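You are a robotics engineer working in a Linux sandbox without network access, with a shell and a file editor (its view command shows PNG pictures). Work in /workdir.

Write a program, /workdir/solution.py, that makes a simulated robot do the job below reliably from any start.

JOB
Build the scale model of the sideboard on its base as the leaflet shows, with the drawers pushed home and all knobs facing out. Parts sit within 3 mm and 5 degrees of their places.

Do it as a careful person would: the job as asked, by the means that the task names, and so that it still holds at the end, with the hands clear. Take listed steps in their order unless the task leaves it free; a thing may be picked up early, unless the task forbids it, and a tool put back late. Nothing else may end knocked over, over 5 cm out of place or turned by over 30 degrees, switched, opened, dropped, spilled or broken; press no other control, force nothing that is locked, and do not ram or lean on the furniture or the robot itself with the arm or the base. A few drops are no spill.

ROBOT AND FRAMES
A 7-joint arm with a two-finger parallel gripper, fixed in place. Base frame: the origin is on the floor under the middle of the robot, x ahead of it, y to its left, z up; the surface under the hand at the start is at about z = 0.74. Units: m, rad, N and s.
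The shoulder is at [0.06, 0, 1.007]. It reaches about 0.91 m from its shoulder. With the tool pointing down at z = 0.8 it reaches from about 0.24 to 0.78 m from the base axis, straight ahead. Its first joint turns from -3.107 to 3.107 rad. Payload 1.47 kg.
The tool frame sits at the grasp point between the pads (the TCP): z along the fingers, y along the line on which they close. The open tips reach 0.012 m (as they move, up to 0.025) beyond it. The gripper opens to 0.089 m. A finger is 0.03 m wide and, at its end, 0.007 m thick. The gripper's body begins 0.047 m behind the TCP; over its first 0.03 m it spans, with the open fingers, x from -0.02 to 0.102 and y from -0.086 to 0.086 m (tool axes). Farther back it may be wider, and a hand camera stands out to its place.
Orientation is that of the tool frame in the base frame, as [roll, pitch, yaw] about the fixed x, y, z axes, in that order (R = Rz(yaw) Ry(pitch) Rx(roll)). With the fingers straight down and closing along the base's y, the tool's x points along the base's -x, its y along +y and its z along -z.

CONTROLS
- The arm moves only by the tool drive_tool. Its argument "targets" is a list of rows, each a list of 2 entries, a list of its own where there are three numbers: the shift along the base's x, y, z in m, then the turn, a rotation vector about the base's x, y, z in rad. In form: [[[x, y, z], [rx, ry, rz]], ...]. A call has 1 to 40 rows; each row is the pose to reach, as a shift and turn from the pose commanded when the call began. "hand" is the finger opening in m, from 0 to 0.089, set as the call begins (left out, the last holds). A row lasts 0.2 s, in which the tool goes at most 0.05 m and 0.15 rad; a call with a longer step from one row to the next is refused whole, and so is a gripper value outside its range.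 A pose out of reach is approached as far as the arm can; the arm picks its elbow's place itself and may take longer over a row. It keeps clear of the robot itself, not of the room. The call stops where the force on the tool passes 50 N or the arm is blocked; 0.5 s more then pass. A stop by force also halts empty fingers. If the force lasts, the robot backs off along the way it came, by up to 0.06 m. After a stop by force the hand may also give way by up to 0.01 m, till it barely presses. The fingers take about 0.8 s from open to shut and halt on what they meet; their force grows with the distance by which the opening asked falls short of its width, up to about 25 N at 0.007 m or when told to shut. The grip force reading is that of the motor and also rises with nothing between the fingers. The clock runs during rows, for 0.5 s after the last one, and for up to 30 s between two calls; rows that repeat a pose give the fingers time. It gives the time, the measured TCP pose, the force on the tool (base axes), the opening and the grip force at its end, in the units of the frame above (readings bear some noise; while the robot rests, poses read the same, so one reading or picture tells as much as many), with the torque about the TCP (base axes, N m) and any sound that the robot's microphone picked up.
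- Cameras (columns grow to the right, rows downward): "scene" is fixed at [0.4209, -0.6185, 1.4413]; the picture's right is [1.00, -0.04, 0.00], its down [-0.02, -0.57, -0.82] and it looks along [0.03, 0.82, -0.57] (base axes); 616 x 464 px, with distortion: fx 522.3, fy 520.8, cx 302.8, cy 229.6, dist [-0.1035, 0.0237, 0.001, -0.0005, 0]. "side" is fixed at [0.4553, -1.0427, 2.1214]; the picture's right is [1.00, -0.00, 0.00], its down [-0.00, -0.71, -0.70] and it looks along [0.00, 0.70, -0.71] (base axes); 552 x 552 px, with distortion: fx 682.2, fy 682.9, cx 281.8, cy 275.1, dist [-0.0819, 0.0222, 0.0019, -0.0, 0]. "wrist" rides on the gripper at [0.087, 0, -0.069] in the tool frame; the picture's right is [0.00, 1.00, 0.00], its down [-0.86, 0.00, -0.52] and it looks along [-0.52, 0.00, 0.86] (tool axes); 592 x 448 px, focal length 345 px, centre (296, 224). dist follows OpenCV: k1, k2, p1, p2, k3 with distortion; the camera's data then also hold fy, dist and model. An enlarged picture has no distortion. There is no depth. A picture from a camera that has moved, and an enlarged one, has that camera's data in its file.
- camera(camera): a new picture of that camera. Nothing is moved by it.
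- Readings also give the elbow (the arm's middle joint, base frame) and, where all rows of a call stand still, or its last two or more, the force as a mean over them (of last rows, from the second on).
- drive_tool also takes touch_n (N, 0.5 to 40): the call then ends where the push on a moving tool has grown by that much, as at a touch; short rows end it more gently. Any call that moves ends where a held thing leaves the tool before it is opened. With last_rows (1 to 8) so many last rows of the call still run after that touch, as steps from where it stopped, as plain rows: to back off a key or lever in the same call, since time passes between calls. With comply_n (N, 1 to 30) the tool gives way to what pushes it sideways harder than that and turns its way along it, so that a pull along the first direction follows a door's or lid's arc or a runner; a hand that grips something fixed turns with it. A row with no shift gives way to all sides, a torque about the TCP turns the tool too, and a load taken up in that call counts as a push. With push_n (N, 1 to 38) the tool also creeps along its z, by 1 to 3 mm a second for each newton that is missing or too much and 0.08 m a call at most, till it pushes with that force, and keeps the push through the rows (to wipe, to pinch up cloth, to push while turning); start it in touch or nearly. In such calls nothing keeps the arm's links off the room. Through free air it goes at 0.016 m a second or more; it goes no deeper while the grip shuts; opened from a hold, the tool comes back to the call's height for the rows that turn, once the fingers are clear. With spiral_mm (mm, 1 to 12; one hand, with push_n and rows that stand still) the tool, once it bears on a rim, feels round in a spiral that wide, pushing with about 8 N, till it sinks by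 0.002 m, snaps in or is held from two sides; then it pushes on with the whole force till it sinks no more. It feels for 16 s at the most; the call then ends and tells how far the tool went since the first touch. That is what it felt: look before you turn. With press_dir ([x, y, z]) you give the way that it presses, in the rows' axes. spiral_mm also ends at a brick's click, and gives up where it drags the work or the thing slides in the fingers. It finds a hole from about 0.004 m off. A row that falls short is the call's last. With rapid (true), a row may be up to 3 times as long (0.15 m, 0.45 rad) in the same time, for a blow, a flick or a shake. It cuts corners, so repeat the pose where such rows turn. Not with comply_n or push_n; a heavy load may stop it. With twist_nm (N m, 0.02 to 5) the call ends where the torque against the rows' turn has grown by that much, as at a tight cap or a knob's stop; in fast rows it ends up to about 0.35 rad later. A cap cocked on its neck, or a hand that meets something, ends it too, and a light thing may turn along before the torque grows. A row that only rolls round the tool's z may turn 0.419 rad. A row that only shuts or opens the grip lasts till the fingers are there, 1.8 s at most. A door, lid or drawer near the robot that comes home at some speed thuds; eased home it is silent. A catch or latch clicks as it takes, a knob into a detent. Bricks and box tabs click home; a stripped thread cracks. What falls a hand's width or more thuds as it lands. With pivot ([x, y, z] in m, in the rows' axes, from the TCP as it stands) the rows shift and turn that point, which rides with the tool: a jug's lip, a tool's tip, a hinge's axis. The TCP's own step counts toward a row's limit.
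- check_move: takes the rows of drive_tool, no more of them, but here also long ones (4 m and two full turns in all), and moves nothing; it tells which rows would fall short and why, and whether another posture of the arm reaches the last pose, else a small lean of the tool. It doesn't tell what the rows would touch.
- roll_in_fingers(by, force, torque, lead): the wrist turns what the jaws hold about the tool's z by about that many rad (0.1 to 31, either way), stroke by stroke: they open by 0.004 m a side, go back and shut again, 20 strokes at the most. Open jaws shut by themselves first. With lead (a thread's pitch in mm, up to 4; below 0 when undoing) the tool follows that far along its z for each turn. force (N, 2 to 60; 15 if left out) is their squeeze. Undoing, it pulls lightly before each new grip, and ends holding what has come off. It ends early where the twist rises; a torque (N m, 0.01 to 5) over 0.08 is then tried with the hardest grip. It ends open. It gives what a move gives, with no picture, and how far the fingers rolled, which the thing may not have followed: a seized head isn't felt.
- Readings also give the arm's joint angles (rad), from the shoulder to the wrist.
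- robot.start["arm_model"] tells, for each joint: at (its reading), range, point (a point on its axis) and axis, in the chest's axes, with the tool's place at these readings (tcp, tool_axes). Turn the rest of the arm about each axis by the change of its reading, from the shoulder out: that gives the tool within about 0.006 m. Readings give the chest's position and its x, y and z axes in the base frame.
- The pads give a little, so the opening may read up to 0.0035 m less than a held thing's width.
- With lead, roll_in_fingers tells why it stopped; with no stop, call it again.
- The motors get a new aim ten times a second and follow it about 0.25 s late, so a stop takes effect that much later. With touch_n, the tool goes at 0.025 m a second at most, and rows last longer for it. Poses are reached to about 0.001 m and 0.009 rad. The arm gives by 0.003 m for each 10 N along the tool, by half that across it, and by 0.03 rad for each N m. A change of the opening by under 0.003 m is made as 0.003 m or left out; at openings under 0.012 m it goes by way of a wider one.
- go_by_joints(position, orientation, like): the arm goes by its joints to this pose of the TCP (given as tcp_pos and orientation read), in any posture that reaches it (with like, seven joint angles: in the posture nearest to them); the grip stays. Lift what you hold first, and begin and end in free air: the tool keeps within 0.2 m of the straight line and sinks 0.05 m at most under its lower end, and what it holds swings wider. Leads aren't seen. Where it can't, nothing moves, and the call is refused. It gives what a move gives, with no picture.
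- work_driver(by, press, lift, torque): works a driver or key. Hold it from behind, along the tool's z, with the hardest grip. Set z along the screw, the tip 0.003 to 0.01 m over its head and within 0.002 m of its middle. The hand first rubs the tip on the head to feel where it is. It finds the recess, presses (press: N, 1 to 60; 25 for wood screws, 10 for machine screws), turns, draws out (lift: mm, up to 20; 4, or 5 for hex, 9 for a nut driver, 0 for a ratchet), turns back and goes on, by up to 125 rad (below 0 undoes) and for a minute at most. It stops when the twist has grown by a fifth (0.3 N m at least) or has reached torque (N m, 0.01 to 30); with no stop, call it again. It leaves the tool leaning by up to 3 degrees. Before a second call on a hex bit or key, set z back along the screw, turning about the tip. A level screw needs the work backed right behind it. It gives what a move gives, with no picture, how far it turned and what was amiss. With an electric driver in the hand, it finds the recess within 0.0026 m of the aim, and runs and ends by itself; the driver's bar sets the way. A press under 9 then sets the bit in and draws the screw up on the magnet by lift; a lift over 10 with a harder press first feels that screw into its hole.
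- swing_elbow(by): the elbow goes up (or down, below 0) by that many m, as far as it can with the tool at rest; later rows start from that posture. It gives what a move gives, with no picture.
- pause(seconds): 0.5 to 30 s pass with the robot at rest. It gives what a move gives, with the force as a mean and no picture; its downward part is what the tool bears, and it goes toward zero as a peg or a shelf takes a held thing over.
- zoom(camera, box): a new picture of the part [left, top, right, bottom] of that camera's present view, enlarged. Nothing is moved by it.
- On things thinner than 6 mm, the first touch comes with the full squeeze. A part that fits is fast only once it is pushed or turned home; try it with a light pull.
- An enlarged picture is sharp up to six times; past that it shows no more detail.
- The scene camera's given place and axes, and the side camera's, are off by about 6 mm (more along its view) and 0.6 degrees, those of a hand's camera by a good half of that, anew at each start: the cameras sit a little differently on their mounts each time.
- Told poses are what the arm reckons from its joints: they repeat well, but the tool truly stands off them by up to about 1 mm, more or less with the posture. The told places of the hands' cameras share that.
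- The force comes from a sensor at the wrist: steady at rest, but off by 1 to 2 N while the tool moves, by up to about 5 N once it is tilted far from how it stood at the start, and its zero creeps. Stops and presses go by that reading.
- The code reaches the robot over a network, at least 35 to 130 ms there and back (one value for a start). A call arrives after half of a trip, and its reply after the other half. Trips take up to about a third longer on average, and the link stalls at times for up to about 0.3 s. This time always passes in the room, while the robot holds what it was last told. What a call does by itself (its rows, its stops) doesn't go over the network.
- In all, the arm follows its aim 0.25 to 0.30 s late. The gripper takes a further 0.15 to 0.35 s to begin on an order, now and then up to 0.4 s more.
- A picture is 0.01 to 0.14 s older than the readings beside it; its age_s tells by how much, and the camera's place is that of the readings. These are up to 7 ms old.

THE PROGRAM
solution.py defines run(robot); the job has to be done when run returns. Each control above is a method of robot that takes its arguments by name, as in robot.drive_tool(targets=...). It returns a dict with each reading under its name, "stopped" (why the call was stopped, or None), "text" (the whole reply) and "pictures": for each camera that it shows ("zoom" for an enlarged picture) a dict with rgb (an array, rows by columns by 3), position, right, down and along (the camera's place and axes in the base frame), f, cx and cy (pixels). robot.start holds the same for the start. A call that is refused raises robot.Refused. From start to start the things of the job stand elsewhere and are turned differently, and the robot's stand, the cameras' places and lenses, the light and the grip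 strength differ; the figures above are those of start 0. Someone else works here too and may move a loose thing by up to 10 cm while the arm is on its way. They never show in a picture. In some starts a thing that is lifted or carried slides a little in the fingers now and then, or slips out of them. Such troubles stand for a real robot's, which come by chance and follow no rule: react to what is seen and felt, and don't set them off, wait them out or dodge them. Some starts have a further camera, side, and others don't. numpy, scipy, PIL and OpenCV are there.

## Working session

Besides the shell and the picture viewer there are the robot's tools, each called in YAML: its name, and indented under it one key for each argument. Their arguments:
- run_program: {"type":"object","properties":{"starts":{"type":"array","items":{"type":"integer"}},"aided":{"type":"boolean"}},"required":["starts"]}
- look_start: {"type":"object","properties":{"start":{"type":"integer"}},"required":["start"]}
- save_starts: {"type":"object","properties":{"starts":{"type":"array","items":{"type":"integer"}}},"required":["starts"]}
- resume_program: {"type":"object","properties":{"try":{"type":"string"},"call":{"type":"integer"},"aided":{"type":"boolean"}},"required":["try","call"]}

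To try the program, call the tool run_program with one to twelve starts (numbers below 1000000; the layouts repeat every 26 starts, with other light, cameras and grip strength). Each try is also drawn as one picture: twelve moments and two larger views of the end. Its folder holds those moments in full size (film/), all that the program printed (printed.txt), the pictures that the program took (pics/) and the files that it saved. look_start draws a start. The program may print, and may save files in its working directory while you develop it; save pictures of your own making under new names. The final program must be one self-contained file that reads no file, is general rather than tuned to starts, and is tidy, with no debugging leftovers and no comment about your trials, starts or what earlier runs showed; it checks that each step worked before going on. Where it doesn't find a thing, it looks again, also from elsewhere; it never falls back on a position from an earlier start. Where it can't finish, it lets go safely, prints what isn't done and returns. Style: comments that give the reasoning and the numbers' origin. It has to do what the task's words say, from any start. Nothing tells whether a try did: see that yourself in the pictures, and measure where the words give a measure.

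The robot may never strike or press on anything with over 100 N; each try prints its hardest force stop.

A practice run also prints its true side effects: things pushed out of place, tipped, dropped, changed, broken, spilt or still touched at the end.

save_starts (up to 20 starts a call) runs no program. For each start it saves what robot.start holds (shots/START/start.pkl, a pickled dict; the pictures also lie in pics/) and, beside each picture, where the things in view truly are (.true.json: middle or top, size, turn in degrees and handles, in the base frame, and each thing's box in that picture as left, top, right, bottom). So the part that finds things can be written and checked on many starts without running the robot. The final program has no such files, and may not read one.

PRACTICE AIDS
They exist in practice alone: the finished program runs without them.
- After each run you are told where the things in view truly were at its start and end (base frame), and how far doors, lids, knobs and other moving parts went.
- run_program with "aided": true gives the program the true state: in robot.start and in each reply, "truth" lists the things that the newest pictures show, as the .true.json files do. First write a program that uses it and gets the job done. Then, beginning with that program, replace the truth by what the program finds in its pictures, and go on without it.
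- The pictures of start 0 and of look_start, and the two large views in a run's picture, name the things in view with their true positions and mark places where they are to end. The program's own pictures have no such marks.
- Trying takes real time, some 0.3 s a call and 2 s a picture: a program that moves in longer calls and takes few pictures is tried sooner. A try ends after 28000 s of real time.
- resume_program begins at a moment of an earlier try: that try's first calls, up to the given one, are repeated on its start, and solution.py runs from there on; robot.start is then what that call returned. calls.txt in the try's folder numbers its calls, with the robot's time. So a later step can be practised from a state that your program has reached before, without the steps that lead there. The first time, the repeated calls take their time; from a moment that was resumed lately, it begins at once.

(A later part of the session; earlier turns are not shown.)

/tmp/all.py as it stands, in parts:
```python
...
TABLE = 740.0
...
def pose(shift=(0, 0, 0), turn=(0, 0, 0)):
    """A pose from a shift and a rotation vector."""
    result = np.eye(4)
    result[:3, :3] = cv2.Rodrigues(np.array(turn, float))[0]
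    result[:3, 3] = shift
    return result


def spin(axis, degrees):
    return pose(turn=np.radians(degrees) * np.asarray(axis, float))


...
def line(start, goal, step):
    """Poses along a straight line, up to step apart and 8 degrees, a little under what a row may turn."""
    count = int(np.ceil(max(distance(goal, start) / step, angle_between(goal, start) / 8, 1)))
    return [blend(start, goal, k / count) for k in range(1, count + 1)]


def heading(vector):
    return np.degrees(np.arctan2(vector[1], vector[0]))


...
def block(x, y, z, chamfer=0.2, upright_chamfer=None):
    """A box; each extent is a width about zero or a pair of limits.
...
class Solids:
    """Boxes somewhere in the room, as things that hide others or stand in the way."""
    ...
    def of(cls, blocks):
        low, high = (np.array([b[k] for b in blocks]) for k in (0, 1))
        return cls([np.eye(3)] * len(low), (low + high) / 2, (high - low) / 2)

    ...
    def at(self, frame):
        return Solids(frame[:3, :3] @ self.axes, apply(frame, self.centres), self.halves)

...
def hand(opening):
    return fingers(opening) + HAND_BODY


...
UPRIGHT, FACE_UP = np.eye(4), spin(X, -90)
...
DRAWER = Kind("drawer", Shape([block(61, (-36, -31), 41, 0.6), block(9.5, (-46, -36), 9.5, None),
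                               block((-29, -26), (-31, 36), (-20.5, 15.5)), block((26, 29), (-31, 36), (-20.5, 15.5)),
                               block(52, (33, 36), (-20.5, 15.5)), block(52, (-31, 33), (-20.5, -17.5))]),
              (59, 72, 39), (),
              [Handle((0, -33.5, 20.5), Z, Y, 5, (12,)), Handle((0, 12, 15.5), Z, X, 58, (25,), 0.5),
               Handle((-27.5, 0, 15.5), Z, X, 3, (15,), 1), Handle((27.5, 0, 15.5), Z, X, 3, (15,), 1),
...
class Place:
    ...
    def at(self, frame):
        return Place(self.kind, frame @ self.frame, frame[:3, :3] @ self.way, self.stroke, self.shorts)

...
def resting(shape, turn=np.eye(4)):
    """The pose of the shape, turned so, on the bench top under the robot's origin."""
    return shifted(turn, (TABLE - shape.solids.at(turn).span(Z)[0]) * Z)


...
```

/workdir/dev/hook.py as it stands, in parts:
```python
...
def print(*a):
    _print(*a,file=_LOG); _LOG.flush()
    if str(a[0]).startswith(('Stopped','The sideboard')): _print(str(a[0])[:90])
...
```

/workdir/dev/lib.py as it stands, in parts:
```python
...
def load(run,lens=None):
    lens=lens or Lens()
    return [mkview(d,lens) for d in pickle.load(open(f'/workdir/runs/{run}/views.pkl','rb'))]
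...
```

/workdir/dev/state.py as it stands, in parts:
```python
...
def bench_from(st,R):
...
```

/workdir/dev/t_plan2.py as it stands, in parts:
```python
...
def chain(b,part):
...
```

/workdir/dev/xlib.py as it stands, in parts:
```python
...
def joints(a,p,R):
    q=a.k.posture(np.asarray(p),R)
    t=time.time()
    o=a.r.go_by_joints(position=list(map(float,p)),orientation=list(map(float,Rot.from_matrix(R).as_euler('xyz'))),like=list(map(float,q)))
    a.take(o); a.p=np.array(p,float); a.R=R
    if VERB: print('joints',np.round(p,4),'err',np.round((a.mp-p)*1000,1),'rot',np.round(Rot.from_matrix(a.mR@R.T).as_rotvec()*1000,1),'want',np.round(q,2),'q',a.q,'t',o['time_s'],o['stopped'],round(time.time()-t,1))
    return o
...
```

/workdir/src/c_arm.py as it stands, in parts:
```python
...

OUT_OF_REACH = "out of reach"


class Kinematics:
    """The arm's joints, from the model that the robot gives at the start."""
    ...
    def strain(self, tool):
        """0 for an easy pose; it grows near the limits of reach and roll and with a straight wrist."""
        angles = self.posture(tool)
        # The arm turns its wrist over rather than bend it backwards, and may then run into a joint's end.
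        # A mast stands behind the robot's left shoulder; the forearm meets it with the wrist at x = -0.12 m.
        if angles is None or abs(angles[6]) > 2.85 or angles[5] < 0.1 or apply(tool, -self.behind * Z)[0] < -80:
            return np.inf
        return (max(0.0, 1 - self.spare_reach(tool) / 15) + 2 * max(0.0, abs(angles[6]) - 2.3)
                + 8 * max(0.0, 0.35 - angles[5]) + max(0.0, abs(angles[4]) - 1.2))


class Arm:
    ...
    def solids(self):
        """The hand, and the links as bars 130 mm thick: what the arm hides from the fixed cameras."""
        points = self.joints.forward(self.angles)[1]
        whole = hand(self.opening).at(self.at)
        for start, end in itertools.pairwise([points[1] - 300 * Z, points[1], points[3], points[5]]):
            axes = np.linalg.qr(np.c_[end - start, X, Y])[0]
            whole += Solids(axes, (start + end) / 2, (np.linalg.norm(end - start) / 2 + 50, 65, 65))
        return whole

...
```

```bash
cd /workdir; sed -n 371,750p src/f_job.py
```

```text
        for span, turn, slack, grid in ((6, 4, 1, 1.0), (6, 4, 3, 1.0), (20, 15, 2, 2.0)):
            if fit.score < 0.8:
                spread = leeway(2, 2, 0.4 * slack, 0.5 * slack, 0.5 * slack, 1.5)
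                found = locate(views, part.shape, before, leeway(span, span, 0, 0, 0, turn), spread,
                               self.bench.obstacles(part), step=grid)
                fit = found if found.score > fit.score + 0.05 else fit
        if fit.score < 0.7:
            raise Trouble(f"the {part.kind.name} is not where it was")
        part.frame = levelled(part.kind, fit.frame)
        return distance(part.frame, before) < 4 and angle_between(part.frame, before) < 3

    def look_at_seat(self, part, place):
        """Measures a part that has been let go at its place; if the hand hides it, also from the front."""
        arm, views, along = self.arm, [], np.abs(place.way @ place.frame[:3, :3])
        arm.go(arm.joints.within_reach(shifted(arm.aim, 30 * Z)), hand=max(arm.opening, 50.0) / 1000)
        for rolls in (None, (135, -135), (-135, 135)):
            if rolls:
                self.bench.move_to_view(place.frame[:3, 3], 260, rolls=(*rolls, 90, -90, 0), slants=(31, 15))
            views += self.look_round(part, place, place.frame)[0]
            fit = locate(views, part.shape, place.frame, leeway(*(2 + 11 * along), 0, 1.2, 0),
                         leeway(*(1 + along), 1, 1, 1), self.bench.obstacles(part), place.frame)
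            print(f"  seated: {apply(inverse(place.frame), fit.frame[:3, 3]).round(1)} {angle_between(fit.frame, place.frame):.1f} {fit.score:.2f}/{fit.shown:.0f} proud {place.proud(fit.frame, part.shape.points).max():.1f}")  # DEV
            if fit.score > 0.7 and fit.shown > 45 and not part.strayed:
                break
        other = self.other_way(views, part, fit)[1]
        if other:
            part.frame = other.frame
            raise Trouble(f"the {part.kind.name} is the wrong way round")
        if fit.score < 0.6 or not place.holds(fit.frame):
            raise Trouble(f"the {part.kind.name} is not in its place")
        part.frame = fit.frame

    # ------------------------------------------------------------------------ handling

    def raise_board(self, part, raising):
        """Clamps the edge of a lying board and swings it up."""
        arm, start = self.arm, raising.start
        arm.grip(raising.opening)
        if arm.go(shifted(start, 20 * way_out(start))) or arm.feel(start) > 1.5:
            raise Trouble(f"the fingers met something on their way to the {part.kind.name}")
        arm.grip(0.0)
        if arm.go(raising.end, 5.0):
            raise Trouble(f"the {part.kind.name} cannot be raised")
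        part.frame = raising.frame

    def straddle(self, tool):
        """Brings the fingers, from above, round a board that is as wide as they open; gives the pose they reach.

        One finger goes down beside its edge first and pushes it along by 2 mm. That puts the other
        edge just where the second finger comes down, which its chamfer then lets pass.
        """
        arm, side, down = self.arm, tool[:3, 1], tool[:3, 2]
        ahead = shifted(rolled(tool, 1, -5), 3 * side)
        arm.go(shifted(ahead, -10 * down))
        tool = shifted(tool, (1.6 - arm.feel(shifted(ahead, 2 * down), 3.0)) * down - 2 * side)
        righting = [rolled(tool, 1, angle) for angle in (-5, -4, -3, -2, -1, 0, 0)]
        arm.follow(line(arm.aim, righting[0], 1.5) + righting)
        return tool

    def pick(self, part, grasp, place):
        """Takes the part and lifts it free; from inside the place, it is drawn out the way it went in."""
        arm = self.arm
        tool = part.frame @ grasp.tool
        there = distance(arm.aim, tool) < 1
        stopped = not there and arm.go(shifted(tool, (grasp.depth + 5) * way_out(tool)))
        if grasp.width == WIDEST and not stopped:
            tool, there = self.straddle(tool), True
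        floor = fingers(grasp.width + 5).at(shifted(tool, -2.5 * Z)).gap(self.bench.obstacles()) < 0
        if floor and grasp.depth < 6 and not stopped:
            # The tips ride over a thin edge's chamfer unless they are pressed down beside it.
            arm.grip(min(grasp.width + 5, WIDEST))
            arm.feel(shifted(tool, -4 * Z), 3.0)
            arm.rub([arm.aim] * 3, 11.0)
        elif stopped or not there and arm.feel(tool) > 1.0:
            raise Trouble(f"the fingers met something on their way to the {part.kind.name}")
        arm.grip(grasp.squeeze)
        self.part, self.grasp, self.held, start = part, grasp, inverse(grasp.closed), arm.aim
        if not self.holding():
            self.release(part.frame)
            raise Trouble(f"the fingers did not close on the {part.kind.name}")
        if place.contains(part.frame):
            stuck = arm.feel(shifted(tool, -(place.stroke + 5) * place.way), 8.0)
        else:
            holder = self.bench.holder_of(part)
            self.origin = Place(part.kind, part.frame, -Z, 18, holder=holder, bare=not holder)
            stuck = arm.go(shifted(tool, 20 * Z), 10.0)
        arm.aim = arm.at
        if stuck or not self.holding():
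            # It may have slid till the pads met a thinner spot; then it is lowered before they open.
            if self.loaded() and not stuck:
                arm.feel(start)
            self.release(arm.at @ self.held if stuck else part.frame)
            raise Trouble(f"the {part.kind.name} did not come along")

    def drag(self, part, tool, end):
        """Slides the part over the bench under the fingertips, whose rubber grips better than the bench."""
        arm = self.arm
        arm.go(shifted(tool, 6 * Z))
        arm.feel(shifted(tool, -3 * Z), 4.0)
        held = inverse(part.frame) @ arm.aim
        arm.rub([shifted(frame, (part.frame - frame)[2, 3] * Z) @ held for frame in line(part.frame, end, 5.0)], 6.0)
        part.frame = end
        part.frame = toppled(part)
        arm.go(shifted(arm.aim, 25 * Z))

    def slide_in(self, way, length, slack, force, tries):
        """Feels along the way by a length, giving way to chamfers; gives whether less than the slack is left."""
        arm, unloaded = self.arm, self.arm.force
        goal = shifted(arm.aim, length * way)
        for _ in range(tries):
            left = arm.feel(goal, force)
            print(f"  left {left - slack:.1f} short {((arm.force - unloaded) @ self.bench.base.frame[:3, :3]).round(1)}")  # DEV
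            if left < slack:
                return True
            # Pressed 2 mm further, about 5 N, a chamfer pushes towards the opening.
            stop = arm.aim
            arm.follow([shifted(stop, min(left, 2.0) * way)] * 2)
            push = arm.force - unloaded
            aside = push - (push @ way) * way
            print(f"  left {left - slack:.1f} push {(push @ self.bench.base.frame[:3, :3]).round(1)}")  # DEV
            if np.linalg.norm(aside) < 0.4 and -push @ way > 1.5:
                break
            nudge = 0.5 * aside / max(np.linalg.norm(aside), 0.7)
            goal = shifted(goal, nudge)
            arm.go(shifted(stop, nudge - way) if -push @ way > 1.0 else shifted(arm.aim, nudge))
        return False

    def insert(self, place, short):
        """From 3 mm before the stroke, goes in till the part is so much short of home; gives whether it got there."""
        arm, length, unloaded = self.arm, 3 + place.stroke - short, self.arm.force
        if place.stroke > 40:
            # A part that lands on a corner turns in the fingers at about 3 N and drags the loose wall's top
            # aside; after 6 mm of that the shelf falls. So the first 3.5 mm are a gentle move of their own.
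            if not self.slide_in(place.way, 6.5, 0.3, 2.5, 3) or (unloaded - arm.force) @ place.way > 1.3:
                return False
            length -= 6.5
        # The walls would tip if a drawer were pushed far beyond home.
        beyond = 0.0 if short else 2.0 if place.lift.any() else 3.5
        return self.slide_in(place.way, length + beyond, place.slack + beyond, 5.0, 4)

    def put(self, place, goal):
        """Brings the held part along the place's way, by touch, and lets it go."""
        arm, part, obstacles = self.arm, self.part, self.bench.obstacles(self.part)

        def before(shift, gap):
            return shifted(shift @ goal @ inverse(self.held), place.lift - (place.stroke + gap) * place.way)

        def let_go_at():
            effort, short = self.planner.effort_at(place, goal @ inverse(self.held), self.grasp, obstacles)
            if effort == np.inf:
                raise Trouble(f"the {part.kind.name} has slid too far in the fingers")
            return short

        let_go_at()
        arm.travel(before(np.eye(4), 25), obstacles, part.shape.solids.at(self.held))
        start, short = before(self.look_in_hand(place), 4), let_go_at()
        # The clearances are 0.4 mm a side, so tries 0.7 mm apart cannot pass over the opening.
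        across = [0.7 * axis for axis in goal[:3, :3].T if abs(axis @ place.way) < 0.5]
        leading = goal[:3, :3].T @ place.way * part.kind.size / 2
        nearest_first = sorted(itertools.product(range(-3, 4), repeat=2), key=np.linalg.norm)
        for offset in np.dot([(0, 0), *nearest_first[:25]], across):
            for _ in range(3):
                if arm.go(start, rest=4):
                    raise Trouble(f"the {part.kind.name} touched something")
                start, short = before(self.look_in_hand(place), 4), let_go_at()
                if distance(start, arm.at) < 2.0 and angle_between(start, arm.at) < 0.4:
                    break
            # Any turn brings a new error with it. So what is left of one stays, and the leading face is aimed.
            miss = apply(start @ self.held, leading) - apply(arm.at @ self.held, leading)
            start = shifted(arm.aim, (arm.at - arm.aim)[:3, 3] + miss) if angle_between(start, arm.at) < 0.7 else start
            arm.go(shifted(start, place.way + offset))
            if self.insert(place, short):
                self.release(goal if place.cost else shifted(goal, -short * place.way))
                return
        raise Trouble(f"the {part.kind.name} does not go in")

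    def release(self, frame):
        arm = self.arm
        arm.grip(np.clip(arm.opening + 5, self.grasp.release, WIDEST))
        if self.grasp.width == WIDEST:
            # It stays wedged in the open fingers. Rolling the outer one down past the rack's rim gives 1 mm of play.
            tips, obstacles = fingers(WIDEST), self.bench.obstacles(self.part)
            side = max((-1, 1), key=lambda side: tips.at(shifted(rolled(arm.aim, side, 11), 4 * Z)).gap(obstacles))
            arm.follow([rolled(arm.aim, side, angle) for angle in (*range(12), 11)], touch_n=10.0)
        self.part.frame, self.part = frame, None
        arm.go(shifted(arm.aim, (self.grasp.depth + 6) * way_out(arm.aim)), 15.0)

    def carry_out(self, step, place):
        """Does a step on the way to the place."""
        part = step.part
        tool, planner = part.frame @ step.tool, self.planner
        # The way of raising is worked out anew, for the pose that has just been measured.
        raising = step.raising and planner.raising(part, step.grasp, self.bench.obstacles(part))[1]
        if isinstance(step, Drag):
            self.drag(part, tool, step.end)
            return
        if step.raising:
            if not raising:
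                return
            self.raise_board(part, raising)
        self.pick(part, step.grasp, place)
        self.put(step.place, step.goal)

    def push_home(self, part, place):
        """Pushes the part where it stands proudest, with shut fingertips; gives whether it felt home."""
        arm, kind = self.arm, part.kind
        # A drawer is pushed by its knob, with the step in the finger's back below it.
        # The others are pushed on top: in the middle, or at an end that is up.
        points = [(0, -46, -10.5)] if kind is DRAWER else [kind.size * (x, 0, 0.5) for x in (0, -0.35, 0.35)]
        proud = place.proud(part.frame, points)
        point = points[proud.argmax() if np.ptp(proud) > 2 else 0]
        back = -(proud.max() + 6) * place.way
        with supposing(part, place.frame):
            home = self.planner.press_on(part, apply(place.frame, point), place.way, [pose(back / 2), pose(back)])
        if home is None:
            raise Trouble(f"the fingers cannot get at the {kind.name}")
        arm.travel(shifted(home, back), self.bench.obstacles(), opening=0.0)
        unloaded = arm.force
        left = arm.feel(shifted(home, 2 * place.way), 4.0) - 2
        touched = left > -2 or (unloaded - arm.force) @ place.way > 1.5
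        print(f"  pushed {left:.1f} {touched}")  # DEV
        for aside in (1.5, -1.5, 3, -3) if kind is DRAWER else ():
            if 1.5 < left < 8:
                # Its body has 2 mm of play, so its front can catch on a wall's edge. The tips take it aside.
                goal = shifted(home, aside * place.frame[:3, 0])
                arm.go(shifted(arm.aim, 1.2 * place.way))
                arm.go(shifted(goal, (1.2 - left) * place.way), 0.7)
                left = arm.feel(shifted(goal, 2 * place.way), 4.0) - 2
                print(f"  aside {aside} {left:.1f}")  # DEV
        if left > 1.5 and kind is PLANK:
            # It rests on the tenons. Turns 1 mm apart cannot pass over their 1.2 mm chamfers.
            spiral = [spin(Z, 360 * radius)[:3, 0] * radius for radius in np.linspace(0.5, 3.5, 36)]
            arm.rub([shifted(arm.aim, shift) for shift in spiral], 5.0)
            left = (home - arm.at)[:3, 3] @ place.way
            print(f"  rubbed {left:.1f}")  # DEV
        arm.go(shifted(home, back), 15.0)
        return touched and left < 1.5

    def seat(self, part, place):
        """Sees that a part at its place is home, and pushes it if it is not."""
        def proud():
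            return place.proud(part.frame, part.shape.points).max()

        for _ in range(3):
            felt_home = proud() > 1.0 and self.push_home(part, place)
            self.look_at_seat(part, place)
            # The pictures tell the depth to about 1.5 mm; a touch is surer.
            if proud() < (4.0 if felt_home else 2.2):
                part.frame, part.seated = place.frame, True
                return
        raise Trouble(f"the {part.kind.name} does not go home")

    def set_down(self, place=None):
        """Gets the held part out of the hand; gives whether it now stands at a known spot.

        Given the place that it is bound for, a spot is chosen from which it can get there.
        """
        arm, part = self.arm, self.part
        inside = place and place.contains(arm.at @ self.held)
        stuck = inside and arm.feel(shifted(arm.aim, -place.way * place.stroke), 8.0) > 5
        if not stuck:
            # From another spot the next try is not the same as the one that failed.
            stage = place and self.holding() and self.planner.way_down(part, self.grasp, self.held, place)
            for spot, goal in filter(None, (stage, (self.origin, self.origin.frame))):
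                with contextlib.suppress(Trouble):
                    if self.holding():
                        self.put(spot, goal)
                        return True
            # It goes in nowhere, so it is lowered onto whatever is at the spot that it came from.
            # If it is not held as it was, it may hang lower by as much as the grasp was deep.
            hanging = pose(self.grasp.depth * Z * (not self.holding())) @ self.held
            with contextlib.suppress(Trouble):
                if self.loaded():
                    arm.travel(shifted(self.origin.frame @ self.grasp.tool, 50 * Z), self.bench.obstacles(part),
                               part.shape.solids.at(self.held) + part.shape.solids.at(hanging))
            if self.loaded():
                arm.feel(shifted(arm.aim, (TABLE - 3 - part.shape.solids.at(arm.aim @ self.held).span(Z)[0]) * Z))
        if self.loaded():
            self.release(arm.at @ self.held)
        return False

    def recover(self, part, place):
        """Frees the hand and finds out where the part is now."""
        arm = self.arm
        if self.loaded() and self.set_down(place):
            return
        spot = (arm.at @ self.held if self.part else part.frame)[:3, 3]
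        self.part = None
        arm.go(arm.joints.within_reach(shifted(arm.aim, 40 * way_out(arm.aim))), 15.0)
        self.bench.find_again(part, spot)
        if not self.bench.review():
            raise Trouble("a part that was seated has gone")

    def choose(self, place):
        """The next step towards filling the place. Strayed parts come first: they may lean on their fellows."""
        body = place.kind.body.solids
        way_in = body.at(place.frame) + body.at(shifted(place.frame, -place.stroke * place.way))
        in_the_way = [part for part in self.bench.parts if not part.seated and part.solids().gap(way_in) < -2]
        parts = [part for part in self.bench.at_hand(place.kind) if in_the_way in ([], [part])]
        for group in [[part] for part in parts if part.strayed] + [[part for part in parts if not part.strayed]]:
            step = group and self.planner.next_step(group, place)
            if step:
                return step
        return None

    def fill(self, place):
        """Brings a part home to the place, and begins anew from wherever a mishap leaves it."""
        part = max(self.bench.at_hand(place.kind), key=lambda part: place.holds(part.frame))
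        tried_seating, troubles = False, []
        stuck = f"no {place.kind.name} can be taken so that it goes in its place"
        for _ in range(20):
            try:
                inside = place.holds(part.frame)
                tried_seating = inside and not tried_seating
                if tried_seating:
                    self.seat(part, place)
                    self.planner.tried.clear()
                    return
                step = self.planner.next_step([part], place) if inside else self.choose(place)
                if not step:
                    raise Trouble(stuck)
                part = step.part
                self.planner.tried.append(part.frame @ step.tool)
                if self.come_over(step):
                    self.carry_out(step, place)
            except Trouble as trouble:
                print(f"Trying again: {trouble}.")
                troubles.append(str(trouble))
                self.recover(part, place)
                if troubles.count(stuck) > 1 or troubles.count(troubles[-1]) > 4:
                    raise
        raise Trouble(f"the {place.kind.name} could not be brought home")

    def unfilled(self, steps):
        """The places of these steps that have no part yet."""
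        places = [place.at(self.bench.base.frame) for step in steps for place in step]
        seated = [part for part in self.bench.parts if part.seated]
        return [place for place in places if not any(place.holds(part.frame) for part in seated)]

    def build(self):
        """Does the steps in their order, and reviews the model after each."""
        for count in range(1, len(STEPS) + 1):
            # The order within a step is free, and taking the other parts may free one that has fallen among them.
            for _ in range(3):
                for place in self.unfilled(STEPS[:count]):
                    try:
                        self.fill(place)
                    except Trouble as trouble:
                        print(f"Leaving this place for now: {trouble}.")
                self.bench.review()
                if not self.unfilled(STEPS[:count]):
                    break
            else:
                raise Trouble(f"step {count + 1} of the leaflet cannot be finished")


def run(robot):
    arm = Arm(robot)
    bench = Bench(arm)
    builder = Builder(arm, bench)
    try:
        arm.unfold()
        bench.survey()
        builder.build()
    except (Trouble, robot.Refused) as trouble:
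        missing = [place.kind.name for place in builder.unfilled(STEPS)] if bench.base else ["all parts"]
        print(f"Stopped: {trouble}. Not in place: {', '.join(missing)}.")
        with contextlib.suppress(Trouble, robot.Refused):
            if builder.loaded():
                builder.set_down()
    else:
        print("The sideboard is built.")
    with contextlib.suppress(Trouble, robot.Refused):
        arm.rise(TABLE + 300)
```

View /workdir/runs/053_start14/pics/000_scene.png

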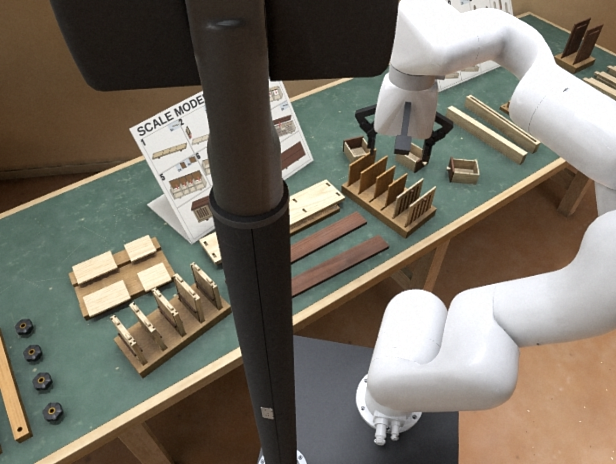

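```bash
cd /workdir; for f in runs/053_start14/pics/000_scene.json runs/048_start164/pics/000_side.json runs/051_start168/pics/000_side.json runs/051_start182/pics/000_scene.json; do echo $f; cat $f | tr -d ' \n'; echo; done; ls shots | wc -l; ls shots | tr '\n' ' '
```

```text
runs/053_start14/pics/000_scene.json
{"position":[-0.3201,0.0975,1.6377],"right":[0.1956,-0.9807,0.0],"down":[-0.74,-0.1476,-0.6562],"along":[0.6435,0.1284,-0.7546],"f":488.0,"cx":302.8,"cy":229.6,"fy":486.6,"dist":[-0.1035,0.0237,0.001,-0.0005,0],"model":"radial","age_s":0.092}
runs/048_start164/pics/000_side.json
{"position":[-0.9312,0.5532,1.9529],"right":[-0.177,-0.9842,0.0],"down":[-0.6137,0.1104,-0.7818],"along":[0.7694,-0.1384,-0.6236],"f":682.2,"cx":281.8,"cy":275.1,"fy":682.9,"dist":[-0.0819,0.0222,0.0019,-0.0,0],"model":"radial","age_s":0.113}
runs/051_start168/pics/000_side.json
{"position":[-0.8756,0.519,2.0036],"right":[-0.1384,-0.9904,0.0],"down":[-0.6487,0.0907,-0.7556],"along":[0.7483,-0.1046,-0.655],"f":682.2,"cx":281.8,"cy":275.1,"fy":682.9,"dist":[-0.0819,0.0222,0.0019,-0.0,0],"model":"radial","age_s":0.066}
runs/051_start182/pics/000_scene.json
{"position":[-1.0946,0.7462,1.8209],"right":[-0.2592,-0.9658,0.0],"down":[-0.5272,0.1415,-0.8379],"along":[0.8092,-0.2172,-0.5459],"f":563.2,"cx":302.8,"cy":229.6,"fy":561.6,"dist":[-0.1035,0.0237,0.001,-0.0005,0],"model":"radial","age_s":0.018}
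33
0 1 10 11 12 2 2600 260003 26002 2601 27 3 30 31 32 33 34 35 36 37 38 4 5 52 53 54 55 56 57 6 7 8 9 
```

```bash
cd /workdir; cat > /tmp/mast.py <<'E'
import cv2, numpy as np, json, glob
fs=['runs/048_start164/pics/000_side','runs/051_start168/pics/000_side','runs/051_start182/pics/000_scene','runs/051_start183/pics/000_side','runs/048_start166/pics/000_scene','runs/048_start167/pics/000_scene']
ims=[]
for f in fs:
    im=cv2.imread(f+'.png'); c=np.zeros((560,620,3),np.uint8); c[:im.shape[0],:im.shape[1]]=im; ims.append(c)
cv2.imwrite('v/a.png',np.vstack([np.hstack(ims[:3]),np.hstack(ims[3:])]))
E
dev/py /tmp/mast.py
```

```text
(no output)
```

View /workdir/v/a.png

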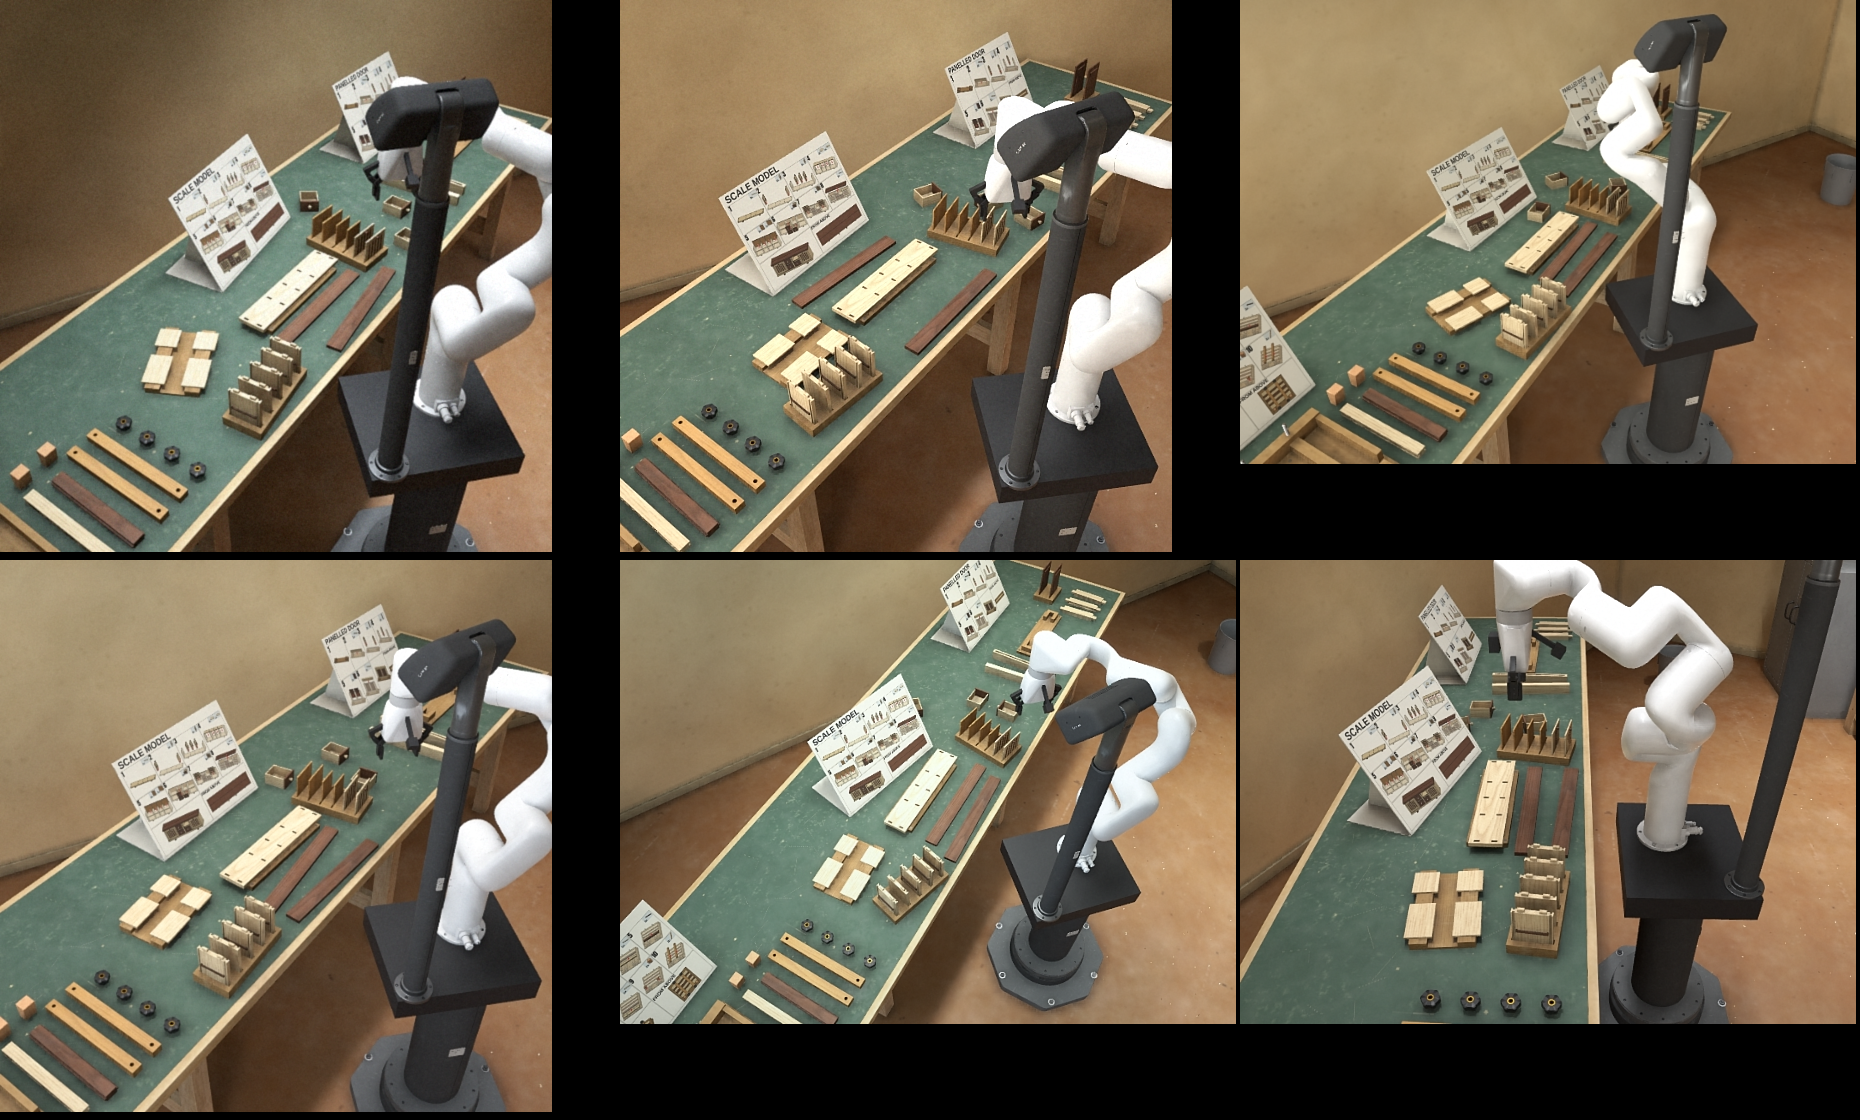

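```bash
cd /workdir; cat > /tmp/mast2.py <<'E'
import cv2, numpy as np, json
fs=['runs/048_start164/pics/000_side','runs/051_start168/pics/000_side','runs/051_start182/pics/000_scene','runs/051_start183/pics/000_side','runs/048_start166/pics/000_scene','runs/048_start167/pics/000_scene','runs/053_start14/pics/000_scene']
J=[json.load(open(f+'.json')) for f in fs]
def KD(j): return np.array([[j['f'],0,j['cx']],[0,j['fy'],j['cy']],[0,0,1]]),np.array(j['dist'],float)
def ray(j,p):
    K,D=KD(j); u=cv2.undistortPoints(np.array([[p]],float),K,D)[0,0]
    R=np.c_[j['right'],j['down'],j['along']]; d=R@np.r_[u,1]; return np.array(j['position']),d/np.linalg.norm(d)
def tri(ps):
    A=0;b=0;rs=[]
    for j,p in zip(J,ps):
        if p is None: continue
        o,d=ray(j,p); M=np.eye(3)-np.outer(d,d); A=A+M; b=b+M@o; rs.append((o,M))
    x=np.linalg.solve(A,b); return x.round(3),[round(1000*np.linalg.norm(M@(x-o))) for o,M in rs]
print('foot',tri([(389,465),(399,472),(417,340),(413,430),(427,348),(504,325),None]))
print('collar',tri([(430,199),(450,222),(446,104),(462,176),(483,206),(582,20),(250,203)]))
print('top',tri([(452,90),(470,108),(452,20),(478,73),(502,138),None,None]))
def proj(j,P):
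    K,D=KD(j); R=np.c_[j['right'],j['down'],j['along']]; Q=(P/1000-np.array(j['position']))@R
    return cv2.projectPoints(Q,np.zeros(3),np.zeros(3),K,D)[0][:,0]
import sys,itertools
boxes=eval(sys.argv[1]) if len(sys.argv)>1 else []
ims=[]
for f,j in zip(fs,J):
    im=cv2.imread(f+'.png')
    for b in boxes:
        C=np.array(list(itertools.product(*b)),float)
        for a,c in itertools.combinations(range(8),2):
            if (C[a]!=C[c]).sum()==1:
                L=proj(j,np.linspace(C[a],C[c],12))
                for p,q in zip(L,L[1:]):
                    if max(abs(p).max(),abs(q).max())<900: cv2.line(im,tuple(p.astype(int).tolist()),tuple(q.astype(int).tolist()),(0,255,255),1)
    c=np.zeros((560,620,3),np.uint8); c[:im.shape[0],:im.shape[1]]=im; ims.append(c)
ims=[ims[k] for k in (0,2,3,4,5,6)]
cv2.imwrite('v/a.png',np.vstack([np.hstack(ims[:3]),np.hstack(ims[3:])]))
E
dev/py /tmp/mast2.py
```

```text
foot (array([-0.106,  0.165,  0.739]), [9, 8, 6, 12, 13, 6])
collar (array([-0.106,  0.17 ,  1.405]), [8, 10, 8, 7, 12, 7, 6])
top (array([-0.095,  0.167,  1.578]), [8, 11, 11, 9, 6])
```

```bash
cd /workdir; dev/py /tmp/mast2.py "[((-136,-76),(137,197),(740,1580)),((-110,-10),(60,275),(1490,1600))]"
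```

```text
foot (array([-0.106,  0.165,  0.739]), [9, 8, 6, 12, 13, 6])
collar (array([-0.106,  0.17 ,  1.405]), [8, 10, 8, 7, 12, 7, 6])
top (array([-0.095,  0.167,  1.578]), [8, 11, 11, 9, 6])
```

View /workdir/v/a.png

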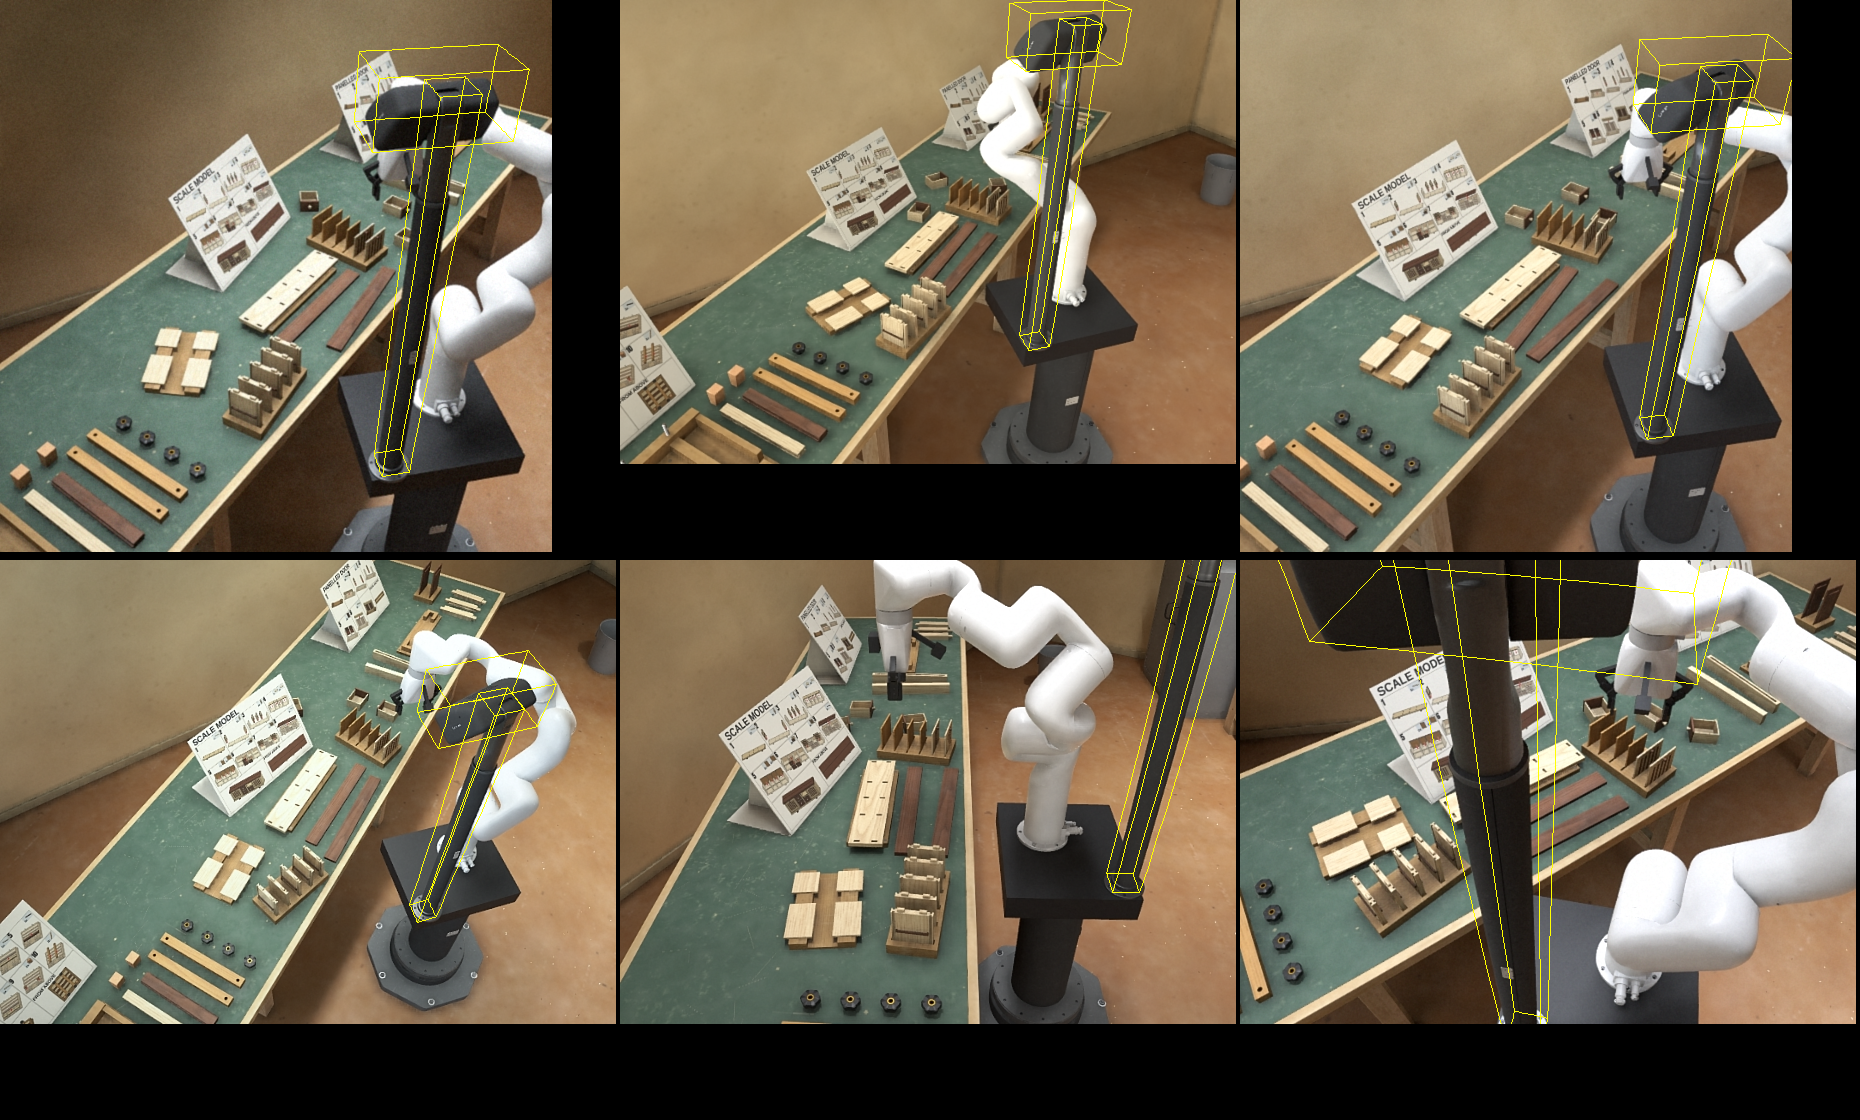

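```bash
cd /workdir; cat > /tmp/e.py <<'E'
from dev.ed import *
sub(C,'''OUT_OF_REACH = "out of reach"
''','''OUT_OF_REACH = "out of reach"
# The mast behind the robot's left shoulder and the head on it, triangulated with the fixed cameras.
MAST = Solids.of([block((-138, -74), (135, 199), (TABLE, 1580)), block((-120, 0), (55, 280), (1480, 1600))])
''')
sub(C,'''        # A mast stands behind the robot's left shoulder; the forearm meets it with the wrist at x = -0.12 m.
''','''        # The forearm meets the mast with the wrist at x = -0.12 m.
''')
sub(C,'''        """The hand, and the links as bars 130 mm thick: what the arm hides from the fixed cameras."""''',
'''        """The mast, the hand, and the links as bars 130 mm thick: what may be in the fixed cameras' way."""''')
sub(C,'''        whole = hand(self.opening).at(self.at)
''','''        whole = MAST + hand(self.opening).at(self.at)
''')
E
PYTHONPATH=. python3 /tmp/e.py; for f in src/*.py; do awk 'length>120 && !/# DEV$/ {print FILENAME":"NR}' $f; done; cat dev/t_plan2.py; cat dev/t_shelf2.py; cat dev/t_case.py; ls runs/054_start16; cat runs/053_start16/printed.txt | tail -30
```

```text
from dev.state import *
from dev.dropview import drops
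import multiprocessing as mp
def chain(b,part):
    pl=Planner(b.arm.joints,b); out=[]
    place=next(q for q in (p.at(b.base.frame) for st in STEPS for p in st if p.kind is part.kind) if not any(o.seated and distance(o.frame,q.frame)<3 for o in b.parts))
    for it in range(8):
        t=time.process_time(); s=pl.next_step([part],place); dt=time.process_time()-t
        if s is None: out.append(f'NONE {dt:.0f}s'); break
        if isinstance(s,Drag): out.append(f'drag {distance(s.end,part.frame):.0f}/{angle_between(s.end,part.frame):.0f} {dt:.0f}s'); part.frame=s.end; part.frame=toppled(part); continue
        lean=lambda f:np.degrees(np.arccos(min(1,-(f@s.grasp.tool)[2,2])))
        txt='SCOOP%.0f '%angle_between(s.raising.frame,part.frame) if s.raising else ''
        txt+=f'w{s.grasp.width:.0f} d{s.grasp.depth:.0f} c{s.grasp.cost:.1f} {lean(s.raising.frame if s.raising else part.frame):.0f}>{lean(s.goal):.0f} {dt:.0f}s'
        if s.place is place: out.append('place '+txt); break
        out.append(('stage ' if abs(s.goal[2,2])>0.9 else 'ledge ' if s.place.holder and s.place.slack>9 else 'turned ' if s.place.holder else 'lying ')+txt); part.frame=s.goal
    return ' | '.join(out)
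def setup(job):
    (run,k),res=job
    R=pickle.load(open(f'runs/{run}/rec.pkl','rb')); D=drops(run); d=D[k]; b=bench_from(d['state'],R); part=b.parts[d['part']]
    if res is not None:
        first=bench_from(D[0]['state'],R)
        for p,q in zip(b.parts,first.parts): p.frame=q.frame
        part.frame=res[2]
        for place in [p for st in STEPS for p in st]:
            if place.kind is part.kind: break
            p=next(p for p in b.parts if p.kind is place.kind and not p.seated); p.frame,p.seated=place.at(b.base.frame).frame,True
    return b,part
def one(job):
    (run,k),res=job; b,part=setup(job)
    return f"{run[-2:]}.{k} {part.kind.name} tilt {np.degrees(np.arccos(abs(part.frame[2,2]))):.0f}: "+chain(b,part)
def jobs(): return pickle.load(open('dev/found.pkl','rb'))+[(('017_start10',3),None)]
if __name__=='__main__':
    with mp.Pool(2) as p:
        for o in p.imap(one,jobs(),1):
            if 'c0.0' not in o or '|' in o: print(o)
from dev.t_plan2 import *
R=pickle.load(open('runs/054_start17/rec.pkl','rb'))
FAR=[(17,243,753,-26,414,343,-45),(19,247,791,-72,414,414,-45),(20,325,728,-74,485,343,-45),(21,345,670,-20,555,272,-45),(22,248,760,-45,449,379,-45),(23,257,786,-51,449,450,-45),(24,664,565,-90,535,150,-90),(10,181,777,-41,414,414,-45),(15,215,727,-38,414,343,-45),(2,215,781,-39,414,414,-45)]
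def one(c):
    n,x,y,a,bx,by,ba=c; out=f'{n}: '
    for kind,off in ((WIDE_SHELF,(0,0,0)),(NARROW_SHELF,(109,0,0))):
        b=bench_from(R['states'][6],R); pl=Planner(b.arm.joints,b)
        ch=pose((bx,by,BASE_TOP))@spin(Z,ba)@inverse(b.base.frame)
        b.parts=[p for p in b.parts if p.seated]
        for t in b.fixtures+b.parts: t.frame=ch@t.frame
        fr=pose((x,y,761))@spin(Z,a)
        tray=Part(TRAY,shifted(fr@pose((47,-48,0)),-21*Z)); part=Part(kind,fr@pose(off)); b.holders=[tray]
        b.parts+=[part]+[Part(NARROW_SHELF,tray.frame@pose((62,s,21))) for s in (-48,48) if kind is WIDE_SHELF]
        place=[q for q in (p.at(b.base.frame) for p in STEPS[2] if p.kind is kind)][1]
        for it in range(3):
            t=time.process_time(); s=pl.next_step([part],place)
            if s is None or isinstance(s,Drag): out+=' NONE/drag'; break
            g=s.grasp; out+=f" [{'place' if s.place is place else 'stage'} roll {np.degrees(np.arcsin(abs(g.tool[2,1]))):.0f} pitch {np.degrees(np.arcsin(abs(g.tool[2,0]))):.0f} d{g.depth:.1f} c{g.cost:.1f}/{s.cost:.1f} sp{b.arm.joints.spare_reach(part.frame@g.tool):.0f} {time.process_time()-t:.0f}s]"
            if s.place is place: break
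            part.frame=s.goal
        out+=' ||'
    return out
if __name__=='__main__':
    with mp.Pool(2) as p:
        for o in p.imap(one,FAR,1): print(o)
# plan chain for the last state of recorded searches: RUN[:k]
from dev.t_plan2 import *
def load_case(run,k):
    R=pickle.load(open(f'runs/{run}/rec.pkl','rb')); d=drops(run)[k]; b=bench_from(d['state'],R); part=b.parts[d['part']]
    if d.get('found') is not None: part.frame=levelled(part.kind,d['found'])
    first=bench_from(R['states'][0],R)
    grid=apply(b.base.frame,np.array(list(itertools.product(range(-700, 700, 10), range(-400, 300, 10), [TABLE - BASE_TOP]))))
    cov=solids_of([p for p in first.parts if p.kind in (PLANK,DRAWER)]).grown(30.).contain(grid)&[b.inside(p)>0 for p in grid]
    b.green=grid[cov|(cKDTree(b.green).query(grid[:,:2])[0]<3),:2]
    return b,part,d.get('found') is not None
def go(a):
    run,k=a; b,part,ok=load_case(run,k)
    return f'{run}:{k} {part.kind.name} z{part.frame[2,3]:.0f} up {part.frame[2,:3].round(2)}: '+(chain(b,part) if ok else 'not found')
def cases(args):
    J=[]
    for a in args:
        run=a.split(':')[0]
        if ':' in a: J+=[(run,int(k)) for k in a.split(':')[1].split(',')]; continue
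        seen=[]
        for k,d in enumerate(drops(run)):
            f=d.get('found')
            if f is not None and all(distance(f,o)>5 for o in seen): seen.append(f); J.append((run,k))
    return J
if __name__=='__main__':
    with mp.Pool(2) as p:
        for o in p.imap(go,cases(sys.argv[1:]),1): print(o,flush=True)
calls.txt
film
film.png
log.txt
pics
printed.txt
rec.pkl
solution.py
Trying again: the part slipped out of the fingers.
Trying again: no drawer can be taken so that it goes in its place.
Trying again: no drawer can be taken so that it goes in its place.
Leaving this place for now: no drawer can be taken so that it goes in its place.
Trying again: no drawer can be taken so that it goes in its place.
Trying again: no drawer can be taken so that it goes in its place.
Leaving this place for now: no drawer can be taken so that it goes in its place.
Trying again: no drawer can be taken so that it goes in its place.
Trying again: no drawer can be taken so that it goes in its place.
Leaving this place for now: no drawer can be taken so that it goes in its place.
Stopped: step 6 of the leaflet cannot be finished. Not in place: drawer, door, door, top plank, top plank.
```

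```bash
cd /workdir; nproc; cat dev/state.py; cat > dev/t_far.py <<'E'
from dev.t_plan2 import *
R=pickle.load(open('runs/054_start16/rec.pkl','rb'))
def scene():
    k=next(k for k,s in enumerate(R['states']) if sum(p.seated for p in bench_from(s,R).parts)==15)
    b=bench_from(R['states'][k],R); part=next(p for p in b.parts if p.kind is DRAWER and not p.seated); return b,part
RESTS={'up':UPRIGHT,'down':spin(X,180),'side':spin(Y,90),'side2':spin(Y,-90),'back':FACE_UP}
def one(c):
    rest,hd,r=c; b,part=scene(); sh=b.arm.joints.shoulder
    d=np.array([696,-534,0])-sh*(1,1,0); d/=np.linalg.norm(d)
    part.frame=pose(sh*(1,1,0)+r*d)@spin(Z,heading(d)+hd)@resting(DRAWER.shape,RESTS[rest])
    return f'{rest} {hd} {r}: '+chain(b,part)
if __name__=='__main__':
    b,part=scene(); print(part.frame.round(2), np.linalg.norm((part.frame[:3,3]-b.arm.joints.shoulder)[:2]))
    J=list(itertools.product(sys.argv[1].split(','),eval(sys.argv[2]),eval(sys.argv[3])))
    with mp.Pool(2) as p:
        for o in p.imap(one,J,1): print(o,flush=True)
E
timeout 550 dev/py -m dev.t_far side "range(0,360,45)" "[830]"
```

```text
2
from dev.rec import *
class FakeArm: pass
def bench_from(st,R):
    b=Bench.__new__(Bench); b.arm=FakeArm(); b.arm.joints=Kinematics(R['start']); b.cameras=[]
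    b.green,b.top=st['green'],st['top']; b.fixtures=[]; b.holders=[]; b.parts=[]
    for n,f in st['fixtures']:
        g=globals()[n]
        if isinstance(g,Holder): b.holders.append(Part(g,f))
        else: b.fixtures.append(Thing(g,f))
    b.base=b.fixtures[0]
    for n,f,*r in st['parts']:
        p=Part(globals()[n],f); p.seated=r[-1]; b.parts.append(p)
    return b
[[-1.0000e+00 -8.0000e-02 -0.0000e+00  6.6781e+02]
 [ 8.0000e-02 -1.0000e+00  0.0000e+00 -5.4699e+02]
 [-0.0000e+00  0.0000e+00  1.0000e+00  7.6043e+02]
 [ 0.0000e+00  0.0000e+00  0.0000e+00  1.0000e+00]] 817.5797996324951
side 0 830: NONE 11s
side 45 830: NONE 11s
side 90 830: drag 120/0 11s | stage w3 d15 c4.0 30>60 1s | place w5 d12 c0.0 0>0 0s
side 135 830: stage w3 d15 c4.0 30>60 1s | place w5 d12 c0.0 0>0 0s
side 180 830: drag 45/0 15s | stage w5 d12 c2.2 45>45 1s | place w5 d12 c0.0 0>0 0s
side 225 830: place w5 d12 c3.0 30>60 0s
side 270 830: drag 120/0 11s | place w5 d12 c3.0 30>60 0s
side 315 830: NONE 11s
```

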